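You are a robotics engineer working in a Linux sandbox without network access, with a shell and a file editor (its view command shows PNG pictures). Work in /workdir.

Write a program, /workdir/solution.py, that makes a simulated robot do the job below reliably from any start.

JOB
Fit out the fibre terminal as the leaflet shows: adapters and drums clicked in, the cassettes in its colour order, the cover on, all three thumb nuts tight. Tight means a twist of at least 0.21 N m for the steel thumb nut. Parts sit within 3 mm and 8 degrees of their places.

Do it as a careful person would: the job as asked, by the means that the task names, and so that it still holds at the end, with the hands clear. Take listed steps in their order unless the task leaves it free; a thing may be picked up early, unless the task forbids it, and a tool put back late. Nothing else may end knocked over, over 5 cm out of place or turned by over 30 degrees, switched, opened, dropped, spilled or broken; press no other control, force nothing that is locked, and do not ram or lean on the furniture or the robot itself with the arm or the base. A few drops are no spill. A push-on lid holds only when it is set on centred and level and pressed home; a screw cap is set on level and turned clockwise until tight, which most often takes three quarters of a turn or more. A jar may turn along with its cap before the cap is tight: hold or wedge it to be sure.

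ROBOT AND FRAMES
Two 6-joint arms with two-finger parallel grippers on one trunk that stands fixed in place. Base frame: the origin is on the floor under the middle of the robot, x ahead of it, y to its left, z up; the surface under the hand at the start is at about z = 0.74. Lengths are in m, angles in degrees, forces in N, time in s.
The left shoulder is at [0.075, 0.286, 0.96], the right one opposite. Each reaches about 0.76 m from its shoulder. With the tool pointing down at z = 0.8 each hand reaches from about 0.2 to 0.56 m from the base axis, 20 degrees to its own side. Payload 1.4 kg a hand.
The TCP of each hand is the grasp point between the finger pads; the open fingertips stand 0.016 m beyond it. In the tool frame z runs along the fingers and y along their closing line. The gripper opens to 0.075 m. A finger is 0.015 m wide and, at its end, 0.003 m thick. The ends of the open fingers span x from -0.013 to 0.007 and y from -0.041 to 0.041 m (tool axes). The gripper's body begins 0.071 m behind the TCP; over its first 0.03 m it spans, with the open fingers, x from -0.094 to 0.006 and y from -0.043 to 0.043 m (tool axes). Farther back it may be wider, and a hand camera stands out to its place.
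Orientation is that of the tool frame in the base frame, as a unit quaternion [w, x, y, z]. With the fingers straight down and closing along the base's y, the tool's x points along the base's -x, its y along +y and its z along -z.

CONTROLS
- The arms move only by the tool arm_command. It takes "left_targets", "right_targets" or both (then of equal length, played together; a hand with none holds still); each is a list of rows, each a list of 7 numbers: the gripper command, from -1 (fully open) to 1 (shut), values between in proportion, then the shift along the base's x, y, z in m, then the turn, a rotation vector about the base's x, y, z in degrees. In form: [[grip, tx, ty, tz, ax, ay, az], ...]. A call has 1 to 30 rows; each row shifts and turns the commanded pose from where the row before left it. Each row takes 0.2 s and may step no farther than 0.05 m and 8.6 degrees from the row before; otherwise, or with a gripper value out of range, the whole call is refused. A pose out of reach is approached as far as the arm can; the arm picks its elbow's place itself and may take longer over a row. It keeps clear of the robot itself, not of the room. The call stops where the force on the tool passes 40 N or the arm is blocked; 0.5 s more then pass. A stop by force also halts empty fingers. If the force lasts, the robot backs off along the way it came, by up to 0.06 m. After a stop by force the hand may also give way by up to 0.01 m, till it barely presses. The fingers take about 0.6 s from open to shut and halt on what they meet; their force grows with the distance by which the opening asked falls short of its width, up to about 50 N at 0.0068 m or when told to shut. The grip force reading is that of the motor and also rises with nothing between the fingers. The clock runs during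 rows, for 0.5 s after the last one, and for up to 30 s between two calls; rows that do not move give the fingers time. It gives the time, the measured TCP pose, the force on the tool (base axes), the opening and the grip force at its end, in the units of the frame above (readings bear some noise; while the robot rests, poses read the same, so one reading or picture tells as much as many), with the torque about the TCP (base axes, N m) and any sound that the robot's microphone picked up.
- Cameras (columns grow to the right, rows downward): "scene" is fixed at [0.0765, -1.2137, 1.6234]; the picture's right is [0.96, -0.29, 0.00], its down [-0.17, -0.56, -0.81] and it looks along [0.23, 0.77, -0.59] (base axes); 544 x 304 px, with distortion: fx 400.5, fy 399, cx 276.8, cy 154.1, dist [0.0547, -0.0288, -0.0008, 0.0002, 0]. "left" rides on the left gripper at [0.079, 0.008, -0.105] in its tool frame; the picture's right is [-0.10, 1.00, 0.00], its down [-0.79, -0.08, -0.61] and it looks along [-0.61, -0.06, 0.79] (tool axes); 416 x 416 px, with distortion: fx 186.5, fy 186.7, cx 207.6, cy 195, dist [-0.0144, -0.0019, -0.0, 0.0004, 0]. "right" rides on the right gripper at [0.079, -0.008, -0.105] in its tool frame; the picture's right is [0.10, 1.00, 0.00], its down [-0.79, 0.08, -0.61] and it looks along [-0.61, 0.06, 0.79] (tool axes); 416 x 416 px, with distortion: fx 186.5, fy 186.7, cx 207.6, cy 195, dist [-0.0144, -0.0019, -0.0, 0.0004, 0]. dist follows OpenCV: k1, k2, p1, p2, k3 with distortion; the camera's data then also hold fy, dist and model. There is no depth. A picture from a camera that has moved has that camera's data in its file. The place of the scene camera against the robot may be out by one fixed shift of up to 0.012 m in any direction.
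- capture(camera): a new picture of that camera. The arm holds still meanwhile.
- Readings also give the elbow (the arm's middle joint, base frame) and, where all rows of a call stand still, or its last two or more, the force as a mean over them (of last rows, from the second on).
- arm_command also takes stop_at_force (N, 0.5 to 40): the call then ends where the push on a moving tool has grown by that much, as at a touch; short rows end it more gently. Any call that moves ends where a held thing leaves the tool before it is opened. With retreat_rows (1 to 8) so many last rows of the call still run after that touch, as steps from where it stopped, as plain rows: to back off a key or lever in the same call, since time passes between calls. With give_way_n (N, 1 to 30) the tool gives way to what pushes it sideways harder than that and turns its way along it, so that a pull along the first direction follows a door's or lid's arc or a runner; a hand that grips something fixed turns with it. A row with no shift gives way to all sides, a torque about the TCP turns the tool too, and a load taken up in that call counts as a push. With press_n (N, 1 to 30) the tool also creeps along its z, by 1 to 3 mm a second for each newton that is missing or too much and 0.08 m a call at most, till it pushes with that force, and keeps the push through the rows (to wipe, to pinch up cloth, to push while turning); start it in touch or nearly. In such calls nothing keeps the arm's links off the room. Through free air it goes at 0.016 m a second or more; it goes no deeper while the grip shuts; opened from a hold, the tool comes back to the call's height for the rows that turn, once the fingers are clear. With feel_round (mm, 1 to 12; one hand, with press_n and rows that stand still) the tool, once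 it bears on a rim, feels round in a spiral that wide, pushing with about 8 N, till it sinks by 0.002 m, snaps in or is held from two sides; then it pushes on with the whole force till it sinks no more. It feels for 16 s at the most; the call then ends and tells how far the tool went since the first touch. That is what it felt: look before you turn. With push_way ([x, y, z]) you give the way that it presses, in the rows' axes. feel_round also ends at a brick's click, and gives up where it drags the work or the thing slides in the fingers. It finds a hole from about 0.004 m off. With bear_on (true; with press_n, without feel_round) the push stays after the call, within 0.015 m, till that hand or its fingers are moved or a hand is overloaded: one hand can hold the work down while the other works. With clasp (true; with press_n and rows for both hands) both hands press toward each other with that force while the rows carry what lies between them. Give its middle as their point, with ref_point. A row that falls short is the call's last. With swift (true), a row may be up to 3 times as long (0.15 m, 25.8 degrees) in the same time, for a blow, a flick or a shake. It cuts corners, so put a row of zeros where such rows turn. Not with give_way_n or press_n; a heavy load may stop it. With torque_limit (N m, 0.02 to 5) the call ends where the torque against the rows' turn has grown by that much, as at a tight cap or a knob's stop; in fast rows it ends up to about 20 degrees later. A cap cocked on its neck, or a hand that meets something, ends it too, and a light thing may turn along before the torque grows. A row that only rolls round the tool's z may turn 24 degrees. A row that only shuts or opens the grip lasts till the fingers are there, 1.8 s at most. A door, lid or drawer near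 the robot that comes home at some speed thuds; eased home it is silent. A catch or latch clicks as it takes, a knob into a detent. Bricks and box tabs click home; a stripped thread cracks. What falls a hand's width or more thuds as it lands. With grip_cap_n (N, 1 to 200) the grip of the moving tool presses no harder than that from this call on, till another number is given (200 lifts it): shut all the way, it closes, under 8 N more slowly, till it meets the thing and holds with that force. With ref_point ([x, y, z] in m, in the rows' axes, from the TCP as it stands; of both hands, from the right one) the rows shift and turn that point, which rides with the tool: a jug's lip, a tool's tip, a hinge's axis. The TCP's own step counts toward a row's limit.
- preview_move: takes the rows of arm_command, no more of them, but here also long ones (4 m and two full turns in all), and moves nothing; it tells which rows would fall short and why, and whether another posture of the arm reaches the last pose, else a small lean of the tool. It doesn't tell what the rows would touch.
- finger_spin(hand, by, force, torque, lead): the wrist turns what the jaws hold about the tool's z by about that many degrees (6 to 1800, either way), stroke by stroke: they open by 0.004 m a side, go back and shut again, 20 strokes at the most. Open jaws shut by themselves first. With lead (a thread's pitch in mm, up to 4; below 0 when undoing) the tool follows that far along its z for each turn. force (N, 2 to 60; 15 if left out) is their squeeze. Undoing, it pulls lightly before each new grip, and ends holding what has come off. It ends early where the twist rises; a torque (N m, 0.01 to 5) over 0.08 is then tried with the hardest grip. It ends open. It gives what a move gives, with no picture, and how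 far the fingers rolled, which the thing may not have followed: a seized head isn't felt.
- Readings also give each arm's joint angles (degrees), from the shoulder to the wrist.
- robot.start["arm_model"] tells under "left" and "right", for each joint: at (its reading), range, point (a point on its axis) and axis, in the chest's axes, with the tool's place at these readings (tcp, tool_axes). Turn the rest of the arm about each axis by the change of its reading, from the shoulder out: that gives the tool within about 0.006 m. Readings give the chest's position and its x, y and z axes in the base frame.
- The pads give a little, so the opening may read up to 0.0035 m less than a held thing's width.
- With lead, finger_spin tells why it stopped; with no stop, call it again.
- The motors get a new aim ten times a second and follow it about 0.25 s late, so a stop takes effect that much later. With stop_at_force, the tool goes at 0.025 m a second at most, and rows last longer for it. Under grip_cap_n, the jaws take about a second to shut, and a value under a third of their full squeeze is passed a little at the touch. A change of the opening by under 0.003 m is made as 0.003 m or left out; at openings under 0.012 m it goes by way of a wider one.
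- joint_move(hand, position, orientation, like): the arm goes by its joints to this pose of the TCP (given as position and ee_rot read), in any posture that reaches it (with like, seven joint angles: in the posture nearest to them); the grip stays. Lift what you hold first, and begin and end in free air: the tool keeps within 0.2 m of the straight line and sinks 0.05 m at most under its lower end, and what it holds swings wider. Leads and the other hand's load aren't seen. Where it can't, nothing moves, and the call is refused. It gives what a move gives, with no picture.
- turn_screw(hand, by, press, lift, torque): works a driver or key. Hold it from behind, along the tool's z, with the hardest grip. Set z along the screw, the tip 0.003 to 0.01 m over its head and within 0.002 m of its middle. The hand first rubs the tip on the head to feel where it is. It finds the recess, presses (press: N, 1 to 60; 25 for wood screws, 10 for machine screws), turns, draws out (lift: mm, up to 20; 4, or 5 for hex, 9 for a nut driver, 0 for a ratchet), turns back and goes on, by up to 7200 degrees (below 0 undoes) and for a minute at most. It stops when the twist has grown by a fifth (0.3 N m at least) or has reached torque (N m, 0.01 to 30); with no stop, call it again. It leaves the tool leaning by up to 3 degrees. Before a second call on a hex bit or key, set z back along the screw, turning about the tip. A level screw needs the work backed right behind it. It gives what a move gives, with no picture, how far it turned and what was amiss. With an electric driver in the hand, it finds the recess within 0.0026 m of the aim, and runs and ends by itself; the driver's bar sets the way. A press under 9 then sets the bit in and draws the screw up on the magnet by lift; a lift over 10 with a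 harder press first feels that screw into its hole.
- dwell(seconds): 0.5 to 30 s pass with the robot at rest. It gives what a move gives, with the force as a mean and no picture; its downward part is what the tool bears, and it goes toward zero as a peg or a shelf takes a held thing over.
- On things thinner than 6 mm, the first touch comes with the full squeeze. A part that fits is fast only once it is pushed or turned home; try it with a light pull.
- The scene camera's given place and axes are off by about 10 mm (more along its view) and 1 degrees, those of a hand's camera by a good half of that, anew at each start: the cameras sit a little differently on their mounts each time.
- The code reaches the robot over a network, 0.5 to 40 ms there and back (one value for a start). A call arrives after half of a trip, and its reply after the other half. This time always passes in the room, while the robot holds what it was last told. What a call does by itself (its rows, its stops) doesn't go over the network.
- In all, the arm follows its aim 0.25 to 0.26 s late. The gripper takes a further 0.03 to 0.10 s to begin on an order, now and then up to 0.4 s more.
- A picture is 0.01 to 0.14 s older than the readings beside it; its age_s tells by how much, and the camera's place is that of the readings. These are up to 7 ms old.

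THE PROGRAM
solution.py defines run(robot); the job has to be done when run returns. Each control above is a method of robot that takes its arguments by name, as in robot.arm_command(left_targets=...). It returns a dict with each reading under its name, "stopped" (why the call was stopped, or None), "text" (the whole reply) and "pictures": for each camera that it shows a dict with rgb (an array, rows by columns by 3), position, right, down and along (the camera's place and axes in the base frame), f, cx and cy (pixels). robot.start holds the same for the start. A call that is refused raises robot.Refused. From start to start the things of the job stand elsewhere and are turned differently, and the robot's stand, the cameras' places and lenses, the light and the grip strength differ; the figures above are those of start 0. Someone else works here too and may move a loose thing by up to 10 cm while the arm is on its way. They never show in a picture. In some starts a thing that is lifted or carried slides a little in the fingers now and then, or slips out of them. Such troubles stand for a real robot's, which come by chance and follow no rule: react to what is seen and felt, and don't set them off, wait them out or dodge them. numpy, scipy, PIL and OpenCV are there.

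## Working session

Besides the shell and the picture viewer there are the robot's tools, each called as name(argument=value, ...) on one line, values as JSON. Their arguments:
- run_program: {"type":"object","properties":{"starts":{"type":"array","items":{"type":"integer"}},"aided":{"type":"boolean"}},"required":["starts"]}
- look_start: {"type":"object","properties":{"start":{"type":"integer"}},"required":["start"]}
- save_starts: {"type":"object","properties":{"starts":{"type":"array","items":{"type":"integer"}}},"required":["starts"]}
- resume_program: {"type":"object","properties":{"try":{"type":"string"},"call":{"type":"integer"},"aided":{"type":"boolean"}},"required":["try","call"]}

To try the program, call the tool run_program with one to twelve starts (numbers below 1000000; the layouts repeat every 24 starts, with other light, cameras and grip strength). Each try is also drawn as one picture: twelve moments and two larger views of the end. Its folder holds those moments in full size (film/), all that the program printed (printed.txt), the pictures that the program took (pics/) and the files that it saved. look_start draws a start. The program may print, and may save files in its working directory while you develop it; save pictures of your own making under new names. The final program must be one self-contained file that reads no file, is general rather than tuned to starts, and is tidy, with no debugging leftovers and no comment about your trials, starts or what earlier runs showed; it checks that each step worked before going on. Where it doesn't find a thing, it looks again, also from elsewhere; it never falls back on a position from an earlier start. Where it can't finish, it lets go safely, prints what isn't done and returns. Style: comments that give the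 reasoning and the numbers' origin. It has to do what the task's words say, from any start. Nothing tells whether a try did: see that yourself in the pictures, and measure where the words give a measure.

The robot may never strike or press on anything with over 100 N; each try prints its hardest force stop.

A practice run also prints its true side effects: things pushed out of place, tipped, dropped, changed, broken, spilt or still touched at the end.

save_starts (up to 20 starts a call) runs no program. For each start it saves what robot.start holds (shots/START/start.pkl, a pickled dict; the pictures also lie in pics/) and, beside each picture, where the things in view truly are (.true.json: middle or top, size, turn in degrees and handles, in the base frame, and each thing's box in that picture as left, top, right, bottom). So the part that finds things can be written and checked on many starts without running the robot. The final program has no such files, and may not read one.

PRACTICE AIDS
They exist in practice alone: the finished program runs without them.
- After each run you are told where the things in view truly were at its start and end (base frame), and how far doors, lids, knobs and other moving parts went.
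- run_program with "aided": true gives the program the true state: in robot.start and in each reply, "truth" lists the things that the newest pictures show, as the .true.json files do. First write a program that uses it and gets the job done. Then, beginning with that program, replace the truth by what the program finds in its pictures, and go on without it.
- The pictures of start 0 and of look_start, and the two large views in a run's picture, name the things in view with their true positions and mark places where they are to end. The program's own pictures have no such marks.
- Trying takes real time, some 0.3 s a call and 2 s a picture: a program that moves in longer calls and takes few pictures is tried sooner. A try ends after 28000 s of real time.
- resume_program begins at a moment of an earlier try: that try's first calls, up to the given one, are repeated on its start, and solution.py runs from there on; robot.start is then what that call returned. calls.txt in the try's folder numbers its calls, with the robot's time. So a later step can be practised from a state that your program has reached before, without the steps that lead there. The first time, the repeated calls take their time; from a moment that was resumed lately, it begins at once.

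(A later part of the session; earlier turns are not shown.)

```bash
cd /workdir; ls -la . src dev | head -120; wc -l src/*
```

```text
.:
total 104
drwxr-xr-x  9 agent agent  4096 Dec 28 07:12 .
drwxr-xr-x 22 root  root   4096 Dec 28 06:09 ..
-rwxr-xr-x  1 agent agent   255 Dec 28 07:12 build
drwxr-xr-x  3 agent agent  4096 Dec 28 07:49 dev
-rw-r--r--  1 agent agent 53683 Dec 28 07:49 final.py
drwxr-xr-x  2 agent agent  4096 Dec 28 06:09 pics
drwxr-xr-x 38 agent agent  4096 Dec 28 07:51 runs
drwxr-xr-x 26 agent agent  4096 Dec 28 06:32 shots
-rw-r--r--  1 agent agent    65 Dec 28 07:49 solution.py
drwxr-xr-x  2 agent agent  4096 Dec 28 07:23 src
drwxr-xr-x  3 agent agent  4096 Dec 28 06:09 start0
drwxr-xr-x  2 agent agent  4096 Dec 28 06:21 v

dev:
total 217912
drwxr-xr-x 3 agent agent     4096 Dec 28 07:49 .
drwxr-xr-x 9 agent agent     4096 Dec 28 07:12 ..
drwxr-xr-x 2 agent agent     4096 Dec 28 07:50 __pycache__
-rw-r--r-- 1 agent agent     1955 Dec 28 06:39 ba.py
-rw-r--r-- 1 agent agent     2469 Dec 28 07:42 ba2.py
-rw-r--r-- 1 agent agent     3098 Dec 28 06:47 cal.pkl
-rw-r--r-- 1 agent agent     1449 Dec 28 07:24 devtools.py
-rw-r--r-- 1 agent agent     1352 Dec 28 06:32 ex.py
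-rw-r--r-- 1 agent agent     7644 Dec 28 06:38 geo.py
-rw-r--r-- 1 agent agent 16846328 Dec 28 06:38 h0.pkl
-rw-r--r-- 1 agent agent 16847387 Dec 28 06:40 h1.pkl
-rw-r--r-- 1 agent agent 69495574 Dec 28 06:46 h2_0.pkl
-rw-r--r-- 1 agent agent 69495014 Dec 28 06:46 h2_1.pkl
-rw-r--r-- 1 agent agent     1700 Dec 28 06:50 k2.py
-rw-r--r-- 1 agent agent     1667 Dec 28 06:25 kin.py
-rw-r--r-- 1 agent agent    54036 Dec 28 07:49 lib.py
-rw-r--r-- 1 agent agent     8370 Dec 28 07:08 mounts.pkl
-rw-r--r-- 1 agent agent     1710 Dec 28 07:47 rv.py
-rw-r--r-- 1 agent agent 50203279 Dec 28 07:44 sv007.pkl
-rw-r--r-- 1 agent agent     1058 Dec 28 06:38 t1.py
-rw-r--r-- 1 agent agent      469 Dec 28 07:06 t10.py
-rw-r--r-- 1 agent agent     1828 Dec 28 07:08 t11.py
-rw-r--r-- 1 agent agent     1258 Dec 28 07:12 t12.py
-rw-r--r-- 1 agent agent      559 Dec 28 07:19 t13.py
-rw-r--r-- 1 agent agent      564 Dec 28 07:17 t14.py
-rw-r--r-- 1 agent agent      398 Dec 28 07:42 t15.py
-rw-r--r-- 1 agent agent     1399 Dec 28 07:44 t16.py
-rw-r--r-- 1 agent agent     1510 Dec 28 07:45 t17.py
-rw-r--r-- 1 agent agent      699 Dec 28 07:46 t18.py
-rw-r--r-- 1 agent agent     1156 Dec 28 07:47 t19.py
-rw-r--r-- 1 agent agent      595 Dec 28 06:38 t2.py
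-rw-r--r-- 1 agent agent     1085 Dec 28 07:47 t20.py
-rw-r--r-- 1 agent agent     2244 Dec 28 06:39 t3.py
-rw-r--r-- 1 agent agent     1469 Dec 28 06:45 t4.py
-rw-r--r-- 1 agent agent     1600 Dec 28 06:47 t5.py
-rw-r--r-- 1 agent agent     1192 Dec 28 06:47 t6.py
-rw-r--r-- 1 agent agent     1470 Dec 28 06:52 t7.py
-rw-r--r-- 1 agent agent     1648 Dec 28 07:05 t8.py
-rw-r--r-- 1 agent agent     3290 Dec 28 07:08 t9.py
-rw-r--r-- 1 agent agent     1490 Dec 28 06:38 u.py
-rw-r--r-- 1 agent agent     6953 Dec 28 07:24 x1.py
-rw-r--r-- 1 agent agent    10592 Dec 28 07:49 x2.py
-rw-r--r-- 1 agent agent      637 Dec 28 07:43 zoom.py

src:
total 72
drwxr-xr-x 2 agent agent  4096 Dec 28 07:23 .
drwxr-xr-x 9 agent agent  4096 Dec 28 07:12 ..
-rw-r--r-- 1 agent agent  5820 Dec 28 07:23 a_base.py
-rw-r--r-- 1 agent agent  5384 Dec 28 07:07 b_shapes.py
-rw-r--r-- 1 agent agent  9564 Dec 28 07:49 c_parts.py
-rw-r--r-- 1 agent agent 15676 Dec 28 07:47 d_vision.py
-rw-r--r-- 1 agent agent  9500 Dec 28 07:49 e_arm.py
-rw-r--r-- 1 agent agent  8020 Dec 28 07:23 f_bench.py
  172 src/a_base.py
  103 src/b_shapes.py
  175 src/c_parts.py
  287 src/d_vision.py
  183 src/e_arm.py
  157 src/f_bench.py
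 1077 total
```

```bash
cd /workdir; cat src/a_base.py src/b_shapes.py
```

```text
"""Fit out the fibre terminal in the order of its leaflet.

The arms are soft and their readings are several degrees off, so every part is
measured with a hand camera against the fingers and against the housing, by
fitting the edges of a small solid model. The last millimetre is left to the
arm's own give. Where a seat or a part is out of comfortable reach, the
housing or the part is first slid or passed to a better place.

Lengths are in mm and angles in radians unless a name or a table says degrees.
Axes are those of the robot's base, with z counted from the table top.
"""
import itertools

import cv2
import numpy as np
from scipy.optimize import least_squares
from scipy.sparse import csgraph, csr_matrix
from scipy.spatial.transform import Rotation

TABLE = np.array([0.0, 0.0, 740.0])  # the table top in the base frame
DEG = np.pi / 180
UP = np.array([0.0, 0.0, 1.0])


class Trouble(Exception):
    """A step did not work out; the caller may look again and retry."""


# ---------------------------------------------------------------- geometry

def rot(axis, angle):
    """Turn about x, y or z (0, 1, 2); angle may be an array."""
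    angle = np.asarray(angle, float)
    i, j = (axis + 1) % 3, (axis + 2) % 3
    R = np.zeros(angle.shape + (3, 3))
    R[..., axis, axis] = 1
    R[..., i, i] = R[..., j, j] = np.cos(angle)
    R[..., j, i] = np.sin(angle)
    R[..., i, j] = -np.sin(angle)
    return R


def rot_by(vector):
    return cv2.Rodrigues(np.asarray(vector, float))[0]


def rot_vector(R):
    return Rotation.from_matrix(R).as_rotvec()


def frame(p=(0, 0, 0), R=np.eye(3)):
    """Pose matrix, or a stack of them."""
    p = np.asarray(p, float)
    T = np.zeros(np.broadcast_shapes(p.shape[:-1], R.shape[:-2]) + (4, 4))
    T[..., :3, :3], T[..., :3, 3], T[..., 3, 3] = R, p, 1
    return T


def flat(x, y, yaw=0.0, z=0.0):
    """Pose of an upright thing."""
    return frame(np.stack(np.broadcast_arrays(x, y, z), -1), rot(2, yaw))


def yaw_of(T):
    return np.arctan2(T[..., 1, 0], T[..., 0, 0])


def levelled(T, z=0.0):
    return flat(T[0, 3], T[1, 3], yaw_of(T), z)


def inverse(T):
    R = np.swapaxes(T[..., :3, :3], -1, -2)
    return frame(-(R @ T[..., :3, 3:])[..., 0], R)


def apply(T, points):
    """Carry points by a pose, or a list of points by each of many poses."""
    shift = T[:3, 3] if T.ndim == 2 else T[..., None, :3, 3]
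    return np.asarray(points) @ np.swapaxes(T[..., :3, :3], -1, -2) + shift


def moved(T, shift):
    return frame(T[..., :3, 3] + shift, T[..., :3, :3])


def raised(T, height):
    return moved(T, height * UP)


def nudged(T, step):
    """T after a shift and a turn (six numbers) in its own axes."""
    return T @ frame(step[:3], rot_by(step[3:]))


def step_to(A, B):
    """The step for which nudged(A, step) is B."""
    D = inverse(A) @ B
    return np.r_[D[:3, 3], rot_vector(D[:3, :3])]


def between(A, B, share):
    return nudged(A, share * step_to(A, B))


def apart(A, B):
    """Distance of two poses in plan view."""
    return np.hypot(A[..., 0, 3] - B[..., 0, 3], A[..., 1, 3] - B[..., 1, 3])


def wrapped(angle, period=2 * np.pi):
    return (angle + period / 2) % period - period / 2


def span(half, step):
    n = int(round(half / step))
    return np.arange(-n, n + 1) * step


def mesh(*axes):
    return [a.ravel() for a in np.meshgrid(*axes, indexing="ij")]


# -------------------------------------------------------------- kinematics

# Link offsets and ranges of robot.start["arm_model"], restated with all joints
# at zero when the arm points straight up and with the right arm's senses.
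SHOULDERS = {"left": np.array([60.0, 300, 220]), "right": np.array([60.0, -300, 220])}
AXES = (2, 1, 1, 1, 0, 2)
LINKS = np.array([[0, 0, 0], [20, 0, 0], [0, 0, 264], [-60, 0, 245], [0, 0, 74], [0, 0, 0]])
WRIST_TO_TCP = np.array([44, 0, 166.3])
UPPER_ARM, FOREARM, STRAIGHT_ELBOW = 264, np.hypot(60, 245), np.arctan2(60, 245)
RANGES = np.array([[-148, 148], [-88, 118], [2, 175], [-88, 88], [-88, 88], [-118, 118]]) * DEG


def forward(shoulder, q):
    """Tool pose at joint angles q, and its Jacobian (shift rows, then turn rows)."""
    R, p, axes, pivots = np.eye(3), shoulder, [], []
    for angle, axis, link in zip(q, AXES, LINKS):
        p = p + R @ link
        axes.append(R[:, axis])
        pivots.append(p)
        R = R @ rot(axis, angle)
    p = p + R @ WRIST_TO_TCP
    return frame(p, R), np.vstack([np.cross(axes, p - np.array(pivots)).T, np.transpose(axes)])


def backward(shoulder, T):
    """Joint angles (elbow up) for tool poses, and by how much the arm is too short."""
    R = T[..., :3, :3]
    wrist = T[..., :3, 3] - R @ WRIST_TO_TCP - shoulder
    swing = np.arctan2(wrist[..., 1], wrist[..., 0])
    M = rot(2, -swing) @ R
    pitch = np.arctan2(M[..., 0, 2], M[..., 2, 2]) % (2 * np.pi)
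    out = np.hypot(wrist[..., 0], wrist[..., 1]) - LINKS[1, 0] - LINKS[4, 2] * np.sin(pitch)
    up = wrist[..., 2] - LINKS[4, 2] * np.cos(pitch)
    cosine = (out ** 2 + up ** 2 - UPPER_ARM ** 2 - FOREARM ** 2) / (2 * UPPER_ARM * FOREARM)
    bend = np.arccos(np.clip(cosine, -1, 1))
    lift = np.arctan2(out, up) - np.arctan2(FOREARM * np.sin(bend), UPPER_ARM + FOREARM * np.cos(bend))
    elbow = bend + STRAIGHT_ELBOW
    q = np.stack([swing, lift, elbow, pitch - lift - elbow, -np.arcsin(np.clip(M[..., 1, 2], -1, 1)),
                  np.arctan2(M[..., 1, 0], M[..., 1, 1])], -1)
    return q, np.hypot(out, up) - UPPER_ARM - FOREARM


def pointing(yaw, tilt, roll=0.0):
    """Tool axes with the fingers down, then tipped by tilt towards the heading yaw.

    Without roll the jaws close level and across that heading, and the camera is
    on the side that the fingers point away from.
    """
    return rot(2, yaw) @ rot(1, -np.asarray(tilt)) @ rot(2, roll) @ np.diag([-1.0, 1, -1])


# ------------------------------------------------------------------ shapes

class Shape:
    """A solid of boxes (x0, x1, y0, y1, z0, z1) and upright tubes (x, y, outer radius,
    inner radius, z0, z1), with painted lines (start, end) and points along its edges."""

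    def __init__(self, boxes=(), tubes=(), lines=(), spacing=1.5):
        self.boxes = np.sort(np.array(boxes, float).reshape(-1, 3, 2), 2)
        self.tubes = np.array(tubes, float).reshape(-1, 6)
        self.spacing = spacing
        runs = []
        for box, axis in itertools.product(self.boxes, range(3)):
            for corner in itertools.product(*[b[:1] if i == axis else b for i, b in enumerate(box)]):
                runs.append(self._run(corner, corner + np.ptp(box[axis]) * np.eye(3)[axis]))
        for x, y, outer, inner, z0, z1 in self.tubes:
            for r, z in itertools.product([r for r in (outer, inner) if r], (z0, z1)):
                a = np.linspace(0, 2 * np.pi, max(8, int(2 * np.pi * r / spacing)), endpoint=False)
                c, s = np.cos(a), np.sin(a)
                runs.append(np.c_[x + r * c, y + r * s, 0 * a + z, -s, c, 0 * a])
        runs = [r[self._is_corner(r)] for r in runs]
        self.runs = runs + [self._run(*ends) for ends in np.array(lines, float).reshape(-1, 2, 3)]
        points = np.vstack(self.runs)[:, :3]
        self.low, self.high = points.min(0), points.max(0)
        self.radius = np.hypot(points[:, 0], points[:, 1]).max()

    def _run(self, a, b):
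        """Rows of (point, direction) along a straight edge."""
        a, way = np.array(a), np.subtract(b, a)
        length = np.linalg.norm(way)
        n = max(2, round(length / self.spacing))
        return np.c_[a + np.outer((np.arange(n) + 0.5) / n, way), np.tile(way / length, (n, 1))]

    def _is_corner(self, run):
        """An edge shows where one or three of the four quarters round it are solid."""
        u = np.where(abs(run[:, 5:]) > 0.9, [1.0, 0, 0], UP)
        v = np.cross(run[:, 3:], u)
        solid = sum(self.distance(run[:, :3] + a * u + b * v) < 0 for a in (-0.2, 0.2) for b in (-0.2, 0.2))
        return solid % 2 == 1

    def distance(self, points):
        """How far points lie outside the solid (inside: below zero)."""
        p = points[..., None, :]
        nearest = np.full(points.shape[:-1], np.inf)
        if len(self.boxes):
            gaps = np.maximum(self.boxes[..., 0] - p, p - self.boxes[..., 1])
            outside = np.sqrt((np.maximum(gaps, 0) ** 2).sum(-1))
            nearest = (outside + np.minimum(gaps.max(-1), 0)).min(-1)
        if len(self.tubes):
            x, y, outer, inner, z0, z1 = self.tubes.T
            r = np.hypot(p[..., 0] - x, p[..., 1] - y)
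            a = np.maximum(r - outer, np.where(inner > 0, inner - r, -np.inf))
            b = np.maximum(z0 - p[..., 2], p[..., 2] - z1)
            outside = np.hypot(np.maximum(a, 0), np.maximum(b, 0))
            nearest = np.minimum(nearest, (outside + np.minimum(np.maximum(a, b), 0)).min(-1))
        return nearest

    def hides(self, eye, points, grow=-0.1):
        """Which points the solid, grown by so much, hides from the eye."""
        way = points - eye
        way = np.where(abs(way) < 1e-6, 1e-6, way)
        a = (self.boxes[..., 0] - grow - eye) / way[:, None]
        b = (self.boxes[..., 1] + grow - eye) / way[:, None]
        hidden = (np.maximum(np.minimum(a, b).max(2), 0) < np.minimum(np.maximum(a, b).min(2), 1)).any(1)
        _, _, outer, inner, z0, z1 = self.tubes.T
        off = eye[:2] - self.tubes[:, :2]
        A, B, C = (way[:, :2] ** 2).sum(1)[:, None], way[:, :2] @ off.T, (off ** 2).sum(1)
        root = np.sqrt(np.maximum(B * B - A * (C - (outer + grow) ** 2), 0))
        a, b = (z0 - grow - eye[2]) / way[:, 2:], (z1 + grow - eye[2]) / way[:, 2:]
        enter = np.maximum(np.maximum((-B - root) / A, np.minimum(a, b)), 0)
        leave = np.minimum(np.minimum((-B + root) / A, np.maximum(a, b)), 1)
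        widest = np.maximum(C + 2 * B * enter + A * enter ** 2, C + 2 * B * leave + A * leave ** 2)
        bore = np.where(inner > 0, np.maximum(inner - grow, 0), 0)
        return hidden | ((enter < leave) & (widest > bore ** 2)).any(1)

    def edges(self, eye):
        """Points, directions and run numbers of the edges and outlines that the eye sees."""
        runs = list(self.runs)
        for x, y, r, _, z0, z1 in self.tubes:
            towards = np.arctan2(eye[1] - y, eye[0] - x)
            aside = np.arccos(min(1, r / np.hypot(eye[0] - x, eye[1] - y)))
            for a in (towards - aside, towards + aside):
                foot = np.array([x + r * np.cos(a), y + r * np.sin(a), 0])
                runs.append(self._run(foot + z0 * UP, foot + z1 * UP))
        rows = np.vstack(runs)
        number = np.repeat(np.arange(len(runs)), [len(r) for r in runs])
        seen = ~self.hides(eye, rows[:, :3])
        return rows[seen, :3], rows[seen, 3:], number[seen]


def mirrored(box, x=True, y=True):
    """A box and its mirror images across x = 0 and y = 0."""
    return [np.multiply(box, [a, a, b, b, 1, 1]) for a in (1, -1)[:1 + x] for b in (1, -1)[:1 + y]]


def shifted(boxes, x, y):
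    return [np.add(box, [x, x, y, y, 0, 0]) for box in boxes]


def rectangle(x, y, z):
    corners = [(-x, -y, z), (x, -y, z), (x, y, z), (-x, y, z)]
    return list(zip(corners, corners[1:] + corners[:1]))
```

```bash
cd /workdir; cat src/c_parts.py
```

```text
# All sizes below were measured in close pictures of the hand cameras. A part's
# origin is the middle of its underside, with x along its longer side.

SLOTS = [(-75.8, 6.7)] + [(-44.3 + 37.9 * i, 13.2) for i in range(4)]  # middle, half width
RAIL_Y, STACK, CRADLE, MIDDLE_ROW, POST_X, NOTCHES = -55, (-55, 47), (62, 47), -8, 113, (-70, 0, 70)
HALF_X, HALF_Y, WALL, RIM, FLOOR = 130, 105, 3.4, 32.8, 3.1
HANDLE = (-35, 35, -7, 7, 33, 57)


def housing_solids():
    """Boxes and tubes of the housing without its floor; -y is the notched front."""
    inner_x, inner_y = HALF_X - WALL, HALF_Y - WALL
    boxes = mirrored((inner_x, HALF_X, -HALF_Y, HALF_Y, FLOOR, RIM), y=False)
    boxes += [(-inner_x, inner_x, inner_y, HALF_Y, FLOOR, RIM), (-inner_x, inner_x, -HALF_Y, -inner_y, FLOOR, 11)]
    ends = [-inner_x] + [x + side for x in NOTCHES for side in (-11, 11)] + [inner_x]
    boxes += [(a, b, -HALF_Y, -inner_y, 11, RIM) for a, b in zip(ends[::2], ends[1::2])]
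    rail = [(-94, 94, -8, 8, FLOOR, 17)]
    ends = [-94] + [x + side * half for x, half in SLOTS for side in (-1, 1)] + [94]
    for a, b in zip(ends[::2], ends[1::2]):
        rail += mirrored((a, b, 1.7, 8, 17, 24), x=False)
    cradle = [(-36, 36, -20, 20, FLOOR, 9)] + mirrored((40.4, 44.8, -16, 16, FLOOR, 15.5), y=False)
    cradle += mirrored((30, 40, 25.3, 30, FLOOR, 15.7))
    tubes = [(*STACK, 2.7, 0, FLOOR, 46.6), (0, MIDDLE_ROW, 14.6, 11.6, FLOOR, 9)]
    for side in (-1, 1):
        tubes += [(STACK[0] + side * 38, STACK[1], 2.7, 0, FLOOR, 42.8), (side * 62, MIDDLE_ROW, 4.8, 0, FLOOR, 18.5),
                  (side * POST_X, 0, 8, 0, FLOOR, 63), (side * POST_X, 0, 2.7, 0, 63, 74)]
    return boxes + shifted(rail, 0, RAIL_Y) + shifted(cradle, *CRADLE), tubes


def adapter_shape(half, caps):
    boxes = [(-half, half, -13.7, 13.7, 0, 9)] + mirrored((half, half + 4.7, -1.5, 1.5, 0, 9), y=False)
    for x in caps:
        boxes += mirrored((x - 4.4, x + 4.4, 13.7, 18.9, 1, 8), x=False)
    return Shape(boxes, lines=[((-half, y, 9), (half, y, 9)) for y in (-4.25, 4.25)], spacing=1)


def cassette_shape():
    boxes = [(-50, 50, -28, 28, 0, 2)] + mirrored((-50, 50, 25, 28, 2, 9), x=False)
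    boxes += mirrored((47, 50, -25, 25, 2, 9), y=False)
    return Shape(boxes, [(0, 0, 8.5, 3.5, 2, 9)] + [(x, 0, 12, 11, 2, 5) for x in (-31, 31)])


def cover_shape():
    """The cover is clear, so its edges are drawn as lines that nothing of it hides."""
    labels = np.array(rectangle(30, 8, 33))
    lines = rectangle(HALF_X, HALF_Y, 33) + rectangle(HALF_X, HALF_Y, 0) + [*labels + [0, 85, 0], *labels - [0, 85, 0]]
    return Shape([HANDLE], lines=lines, spacing=2)


def patch(xs, ys, z):
    return np.transpose(mesh(xs, ys, [z]))


def disc(radius, z):
    return np.vstack([[0, 0, z]] + [rot(2, np.arange(8) * 45 * DEG) @ [r, 0, z] for r in (radius / 2, radius)])


TILTS = (-8, 0, 8, 16, 22, 28, 35, 42)  # degrees about the jaws' closing line; more would ground the camera


class Kind:
    """A sort of part. Its marks are points of known colour, the most telling first. It is
    gripped across width, at any of the headings (degrees) that its symmetry makes alike,
    and the fingers then end tip above its underside."""

    def __init__(self, name, count, shape, marks=(), width=0, tip=0.0, hull=None):
        self.name, self.count, self.shape, self.marks, self.tip = name, count, shape, marks, tip
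        self.round = not len(shape.boxes)
        self.height = shape.high[2]
        self.hull = hull or (shape if self.round else Shape([np.c_[shape.low, shape.high]], spacing=5))
        self.holds = [Hold(width, range(0, 360, 15 if self.round else 180), tilt, tip) for tilt in TILTS]


class Hold:
    """A way to hold a part: the tool's poses in the part's axes, one for each heading."""

    def __init__(self, width, headings, tilt, tip):
        self.width, self.tilt, self.headings = width, tilt, np.multiply(headings, DEG)
        R = pointing(0, tilt * DEG)
        # The middle of the pads' ends comes over the part's middle, their lowest corner to tip.
        position = -R @ [0, 0, 11]
        position[2] = tip - min((R @ [x, 0, 16])[2] for x in (-6.5, 6.5))
        self.pose = frame(position, R)
        self.poses = flat(0, 0, self.headings) @ self.pose


def adapter(colour, count, half, caps):
    marks = [(colour, patch(span(half - 2, 2.2), (-11, -8, 8, 11), 9)), ("pale", patch(span(half - 2, 2.2), [0], 9)),
             ("black", patch(caps, (-16.5, 16.5), 8))]
    return Kind(colour + " adapter", count, adapter_shape(half, caps), marks, 38)


WALLS = Shape(*housing_solids(), spacing=20)
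HOUSING = Kind("housing", 1, Shape([(-HALF_X, HALF_X, -HALF_Y, HALF_Y, 0, FLOOR), *WALLS.boxes.reshape(-1, 6)],
                                   WALLS.tubes, spacing=2.5), hull=WALLS)
SINGLE, TWIN = adapter("blue", 1, 6.4, [0]), adapter("green", 4, 12.9, [-6.4, 6.4])
SPLITTER = Kind("splitter", 1, Shape([(-40, 40, -25, 25, 0, 12)], lines=rectangle(31, 12.5, 12)),
                [("black", patch(span(36, 12), (-21, -16, 16, 21), 12)), ("pale", patch(span(24, 12), (-9, 9), 12))], 50)
CASSETTES = [Kind(colour + " cassette", 1, cassette_shape(), [(colour, patch(span(47, 15.7), span(25, 12.5), 7))], 56)
             for colour in ("blue", "orange", "green", "brown")]  # from the bottom up, as in the leaflet
NUT = Kind("thumb nut", 3, Shape(tubes=[(0, 0, 14, 0, 0, 15)], spacing=1), [("pale", disc(11, 15))], 28, tip=2)
CAPSULE = Kind("capsule", 1, Shape(tubes=[(0, 0, 11, 0, 0, 23), (0, 0, 11.2, 0, 23, 30)], spacing=1),
               [("orange", disc(8, 30))], 22, tip=12)
DRUM = Kind("drum", 2, Shape(tubes=[(0, 0, 15, 0, 0, 20), (0, 0, 16.7, 12, 20, 22)], spacing=1),
            [("yellow", disc(14, 22))], 32, tip=7)
GROMMET = Kind("grommet", 3, Shape([(-10.8, 10.8, -2, 2, 0, 22)] + mirrored((-14.5, 14.5, 2, 7.5, 0, 22), x=False), spacing=1),
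               [("black", patch(span(12, 4), (-5, 5), 22))], 15, tip=6)
COVER = Kind("cover", 1, cover_shape(),
             [("yellow", patch(span(27, 6.75), (80, 90), 33)), ("yellow", patch(span(27, 6.75), (-80, -90), 33)),
              ("pale", patch(span(30, 10), (-3, 3), 57))],
             14, tip=37, hull=Shape([(-HALF_X, HALF_X, -HALF_Y, HALF_Y, 0, 33), HANDLE], spacing=15))
KINDS = [COVER, SPLITTER, *CASSETTES, TWIN, SINGLE, DRUM, CAPSULE, GROMMET, NUT]


class Seat:
    """Where a part belongs in the housing. Its underside meets the guides at the height
    entry; push (N) is what presses it home."""

    def __init__(self, kind, x, y, z, entry, push):
        self.kind, self.pose, self.entry, self.push = kind, frame([x, y, z]), entry, push
        self.thing = None


def leaflet_steps():
    """The seats of steps 2 to 10 of the leaflet; within a step the order is free, but for the stack."""
    return [
        [Seat(TWIN if i else SINGLE, x, RAIL_Y, 17, 24, 25) for i, (x, _) in enumerate(SLOTS)],
        [Seat(SPLITTER, *CRADLE, 9, 16, 8)],
        *[[Seat(kind, *STACK, FLOOR + 9 * i, 47, 6)] for i, kind in enumerate(CASSETTES)],
        [Seat(NUT, *STACK, FLOOR + 36, 47, 5)],
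        [Seat(CAPSULE, 0, MIDDLE_ROW, FLOOR, 9, 8)] + [Seat(DRUM, x, MIDDLE_ROW, FLOOR, 19, 25) for x in (-62, 62)],
        [Seat(GROMMET, x, WALL / 2 - HALF_Y, 11, RIM, 15) for x in NOTCHES],
        [Seat(COVER, 0, 0, RIM, 44, 6)],
        [Seat(NUT, x, 0, 66, 74, 5) for x in (-POST_X, POST_X)],
    ]


# The hand, in tool axes. At these depths z a finger runs from its front face back
# to the given x and is so thick; measured in pictures of one hand by the other.
FINGER_Z = np.array([16, 6, -5, -12, -22, -31, -44, -52])
FINGER_BACK = np.array([-6.5, -16, -27, -35, -47, -62, -96, -96])
FINGER_THICK = np.array([2.8, 4.5, 6.4, 7.6, 11.7, 15.5, 21.5, 24])
FINGER_FRONT = 6.8
BODY = [(-96, 10, -48, 48, -101, -62), (-76, -12, -32, 32, -170, -101)]
# The outline of a finger as its own camera sees it: x, y beyond half the opening, z.
FINGER_OUTLINE = np.array([(-39.9, 1.9, -23), (-22.8, 0.5, -5), (-5.5, 0.3, 16), (6.5, 0.3, 16),
                           (6.5, 2.8, 16), (7, 7.4, -11.5), (7.1, 11.7, -22), (7, 19.4, -40)])
TIP = frame([0, 0, 16])


def hand_pieces(opening):
    """Corner points of convex pieces that together make up the hand."""
    pieces = [list(itertools.product(*np.reshape(box, (3, 2)))) for box in BODY]
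    for side in (-1, 1):
        levels = [[(x, side * (opening / 2 + y), z) for x in (FINGER_FRONT, back) for y in (0, thick)]
                  for z, back, thick in zip(FINGER_Z, FINGER_BACK, FINGER_THICK)]
        levels.append([(x, y, -70) for x, y, _ in levels[-1]])
        pieces += [lower + upper for lower, upper in zip(levels, levels[1:])]
    return np.array(pieces, float)


def hand_points(opening, mount):
    """Points over the hand's surface, closest together near the fingertips."""
    points = []
    for z in (16, 12, 7, 1, -6, -14, -23, -33, -44, -54):
        back, thick = (np.interp(-z, -FINGER_Z, table) for table in (FINGER_BACK, FINGER_THICK))
        for x in np.linspace(back, FINGER_FRONT, int((FINGER_FRONT - back) / (6 - z / 8)) + 2):
            points += [(x, side * (opening / 2 + y), z) for side in (-1, 1) for y in (0, thick)]
    for box in BODY:
        points += itertools.product(np.linspace(*box[:2], 5), np.linspace(*box[2:4], 5), box[5:])
    # The camera is a 20 mm cube just behind its lens, on a stick from the motor.
    cube = apply(mount, list(itertools.product((-11, 0, 11), (-11, 0, 11), (-22, 0))))
    return np.vstack([points, cube, np.linspace((-12, 0, -120), cube.mean(0), 6)])
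```

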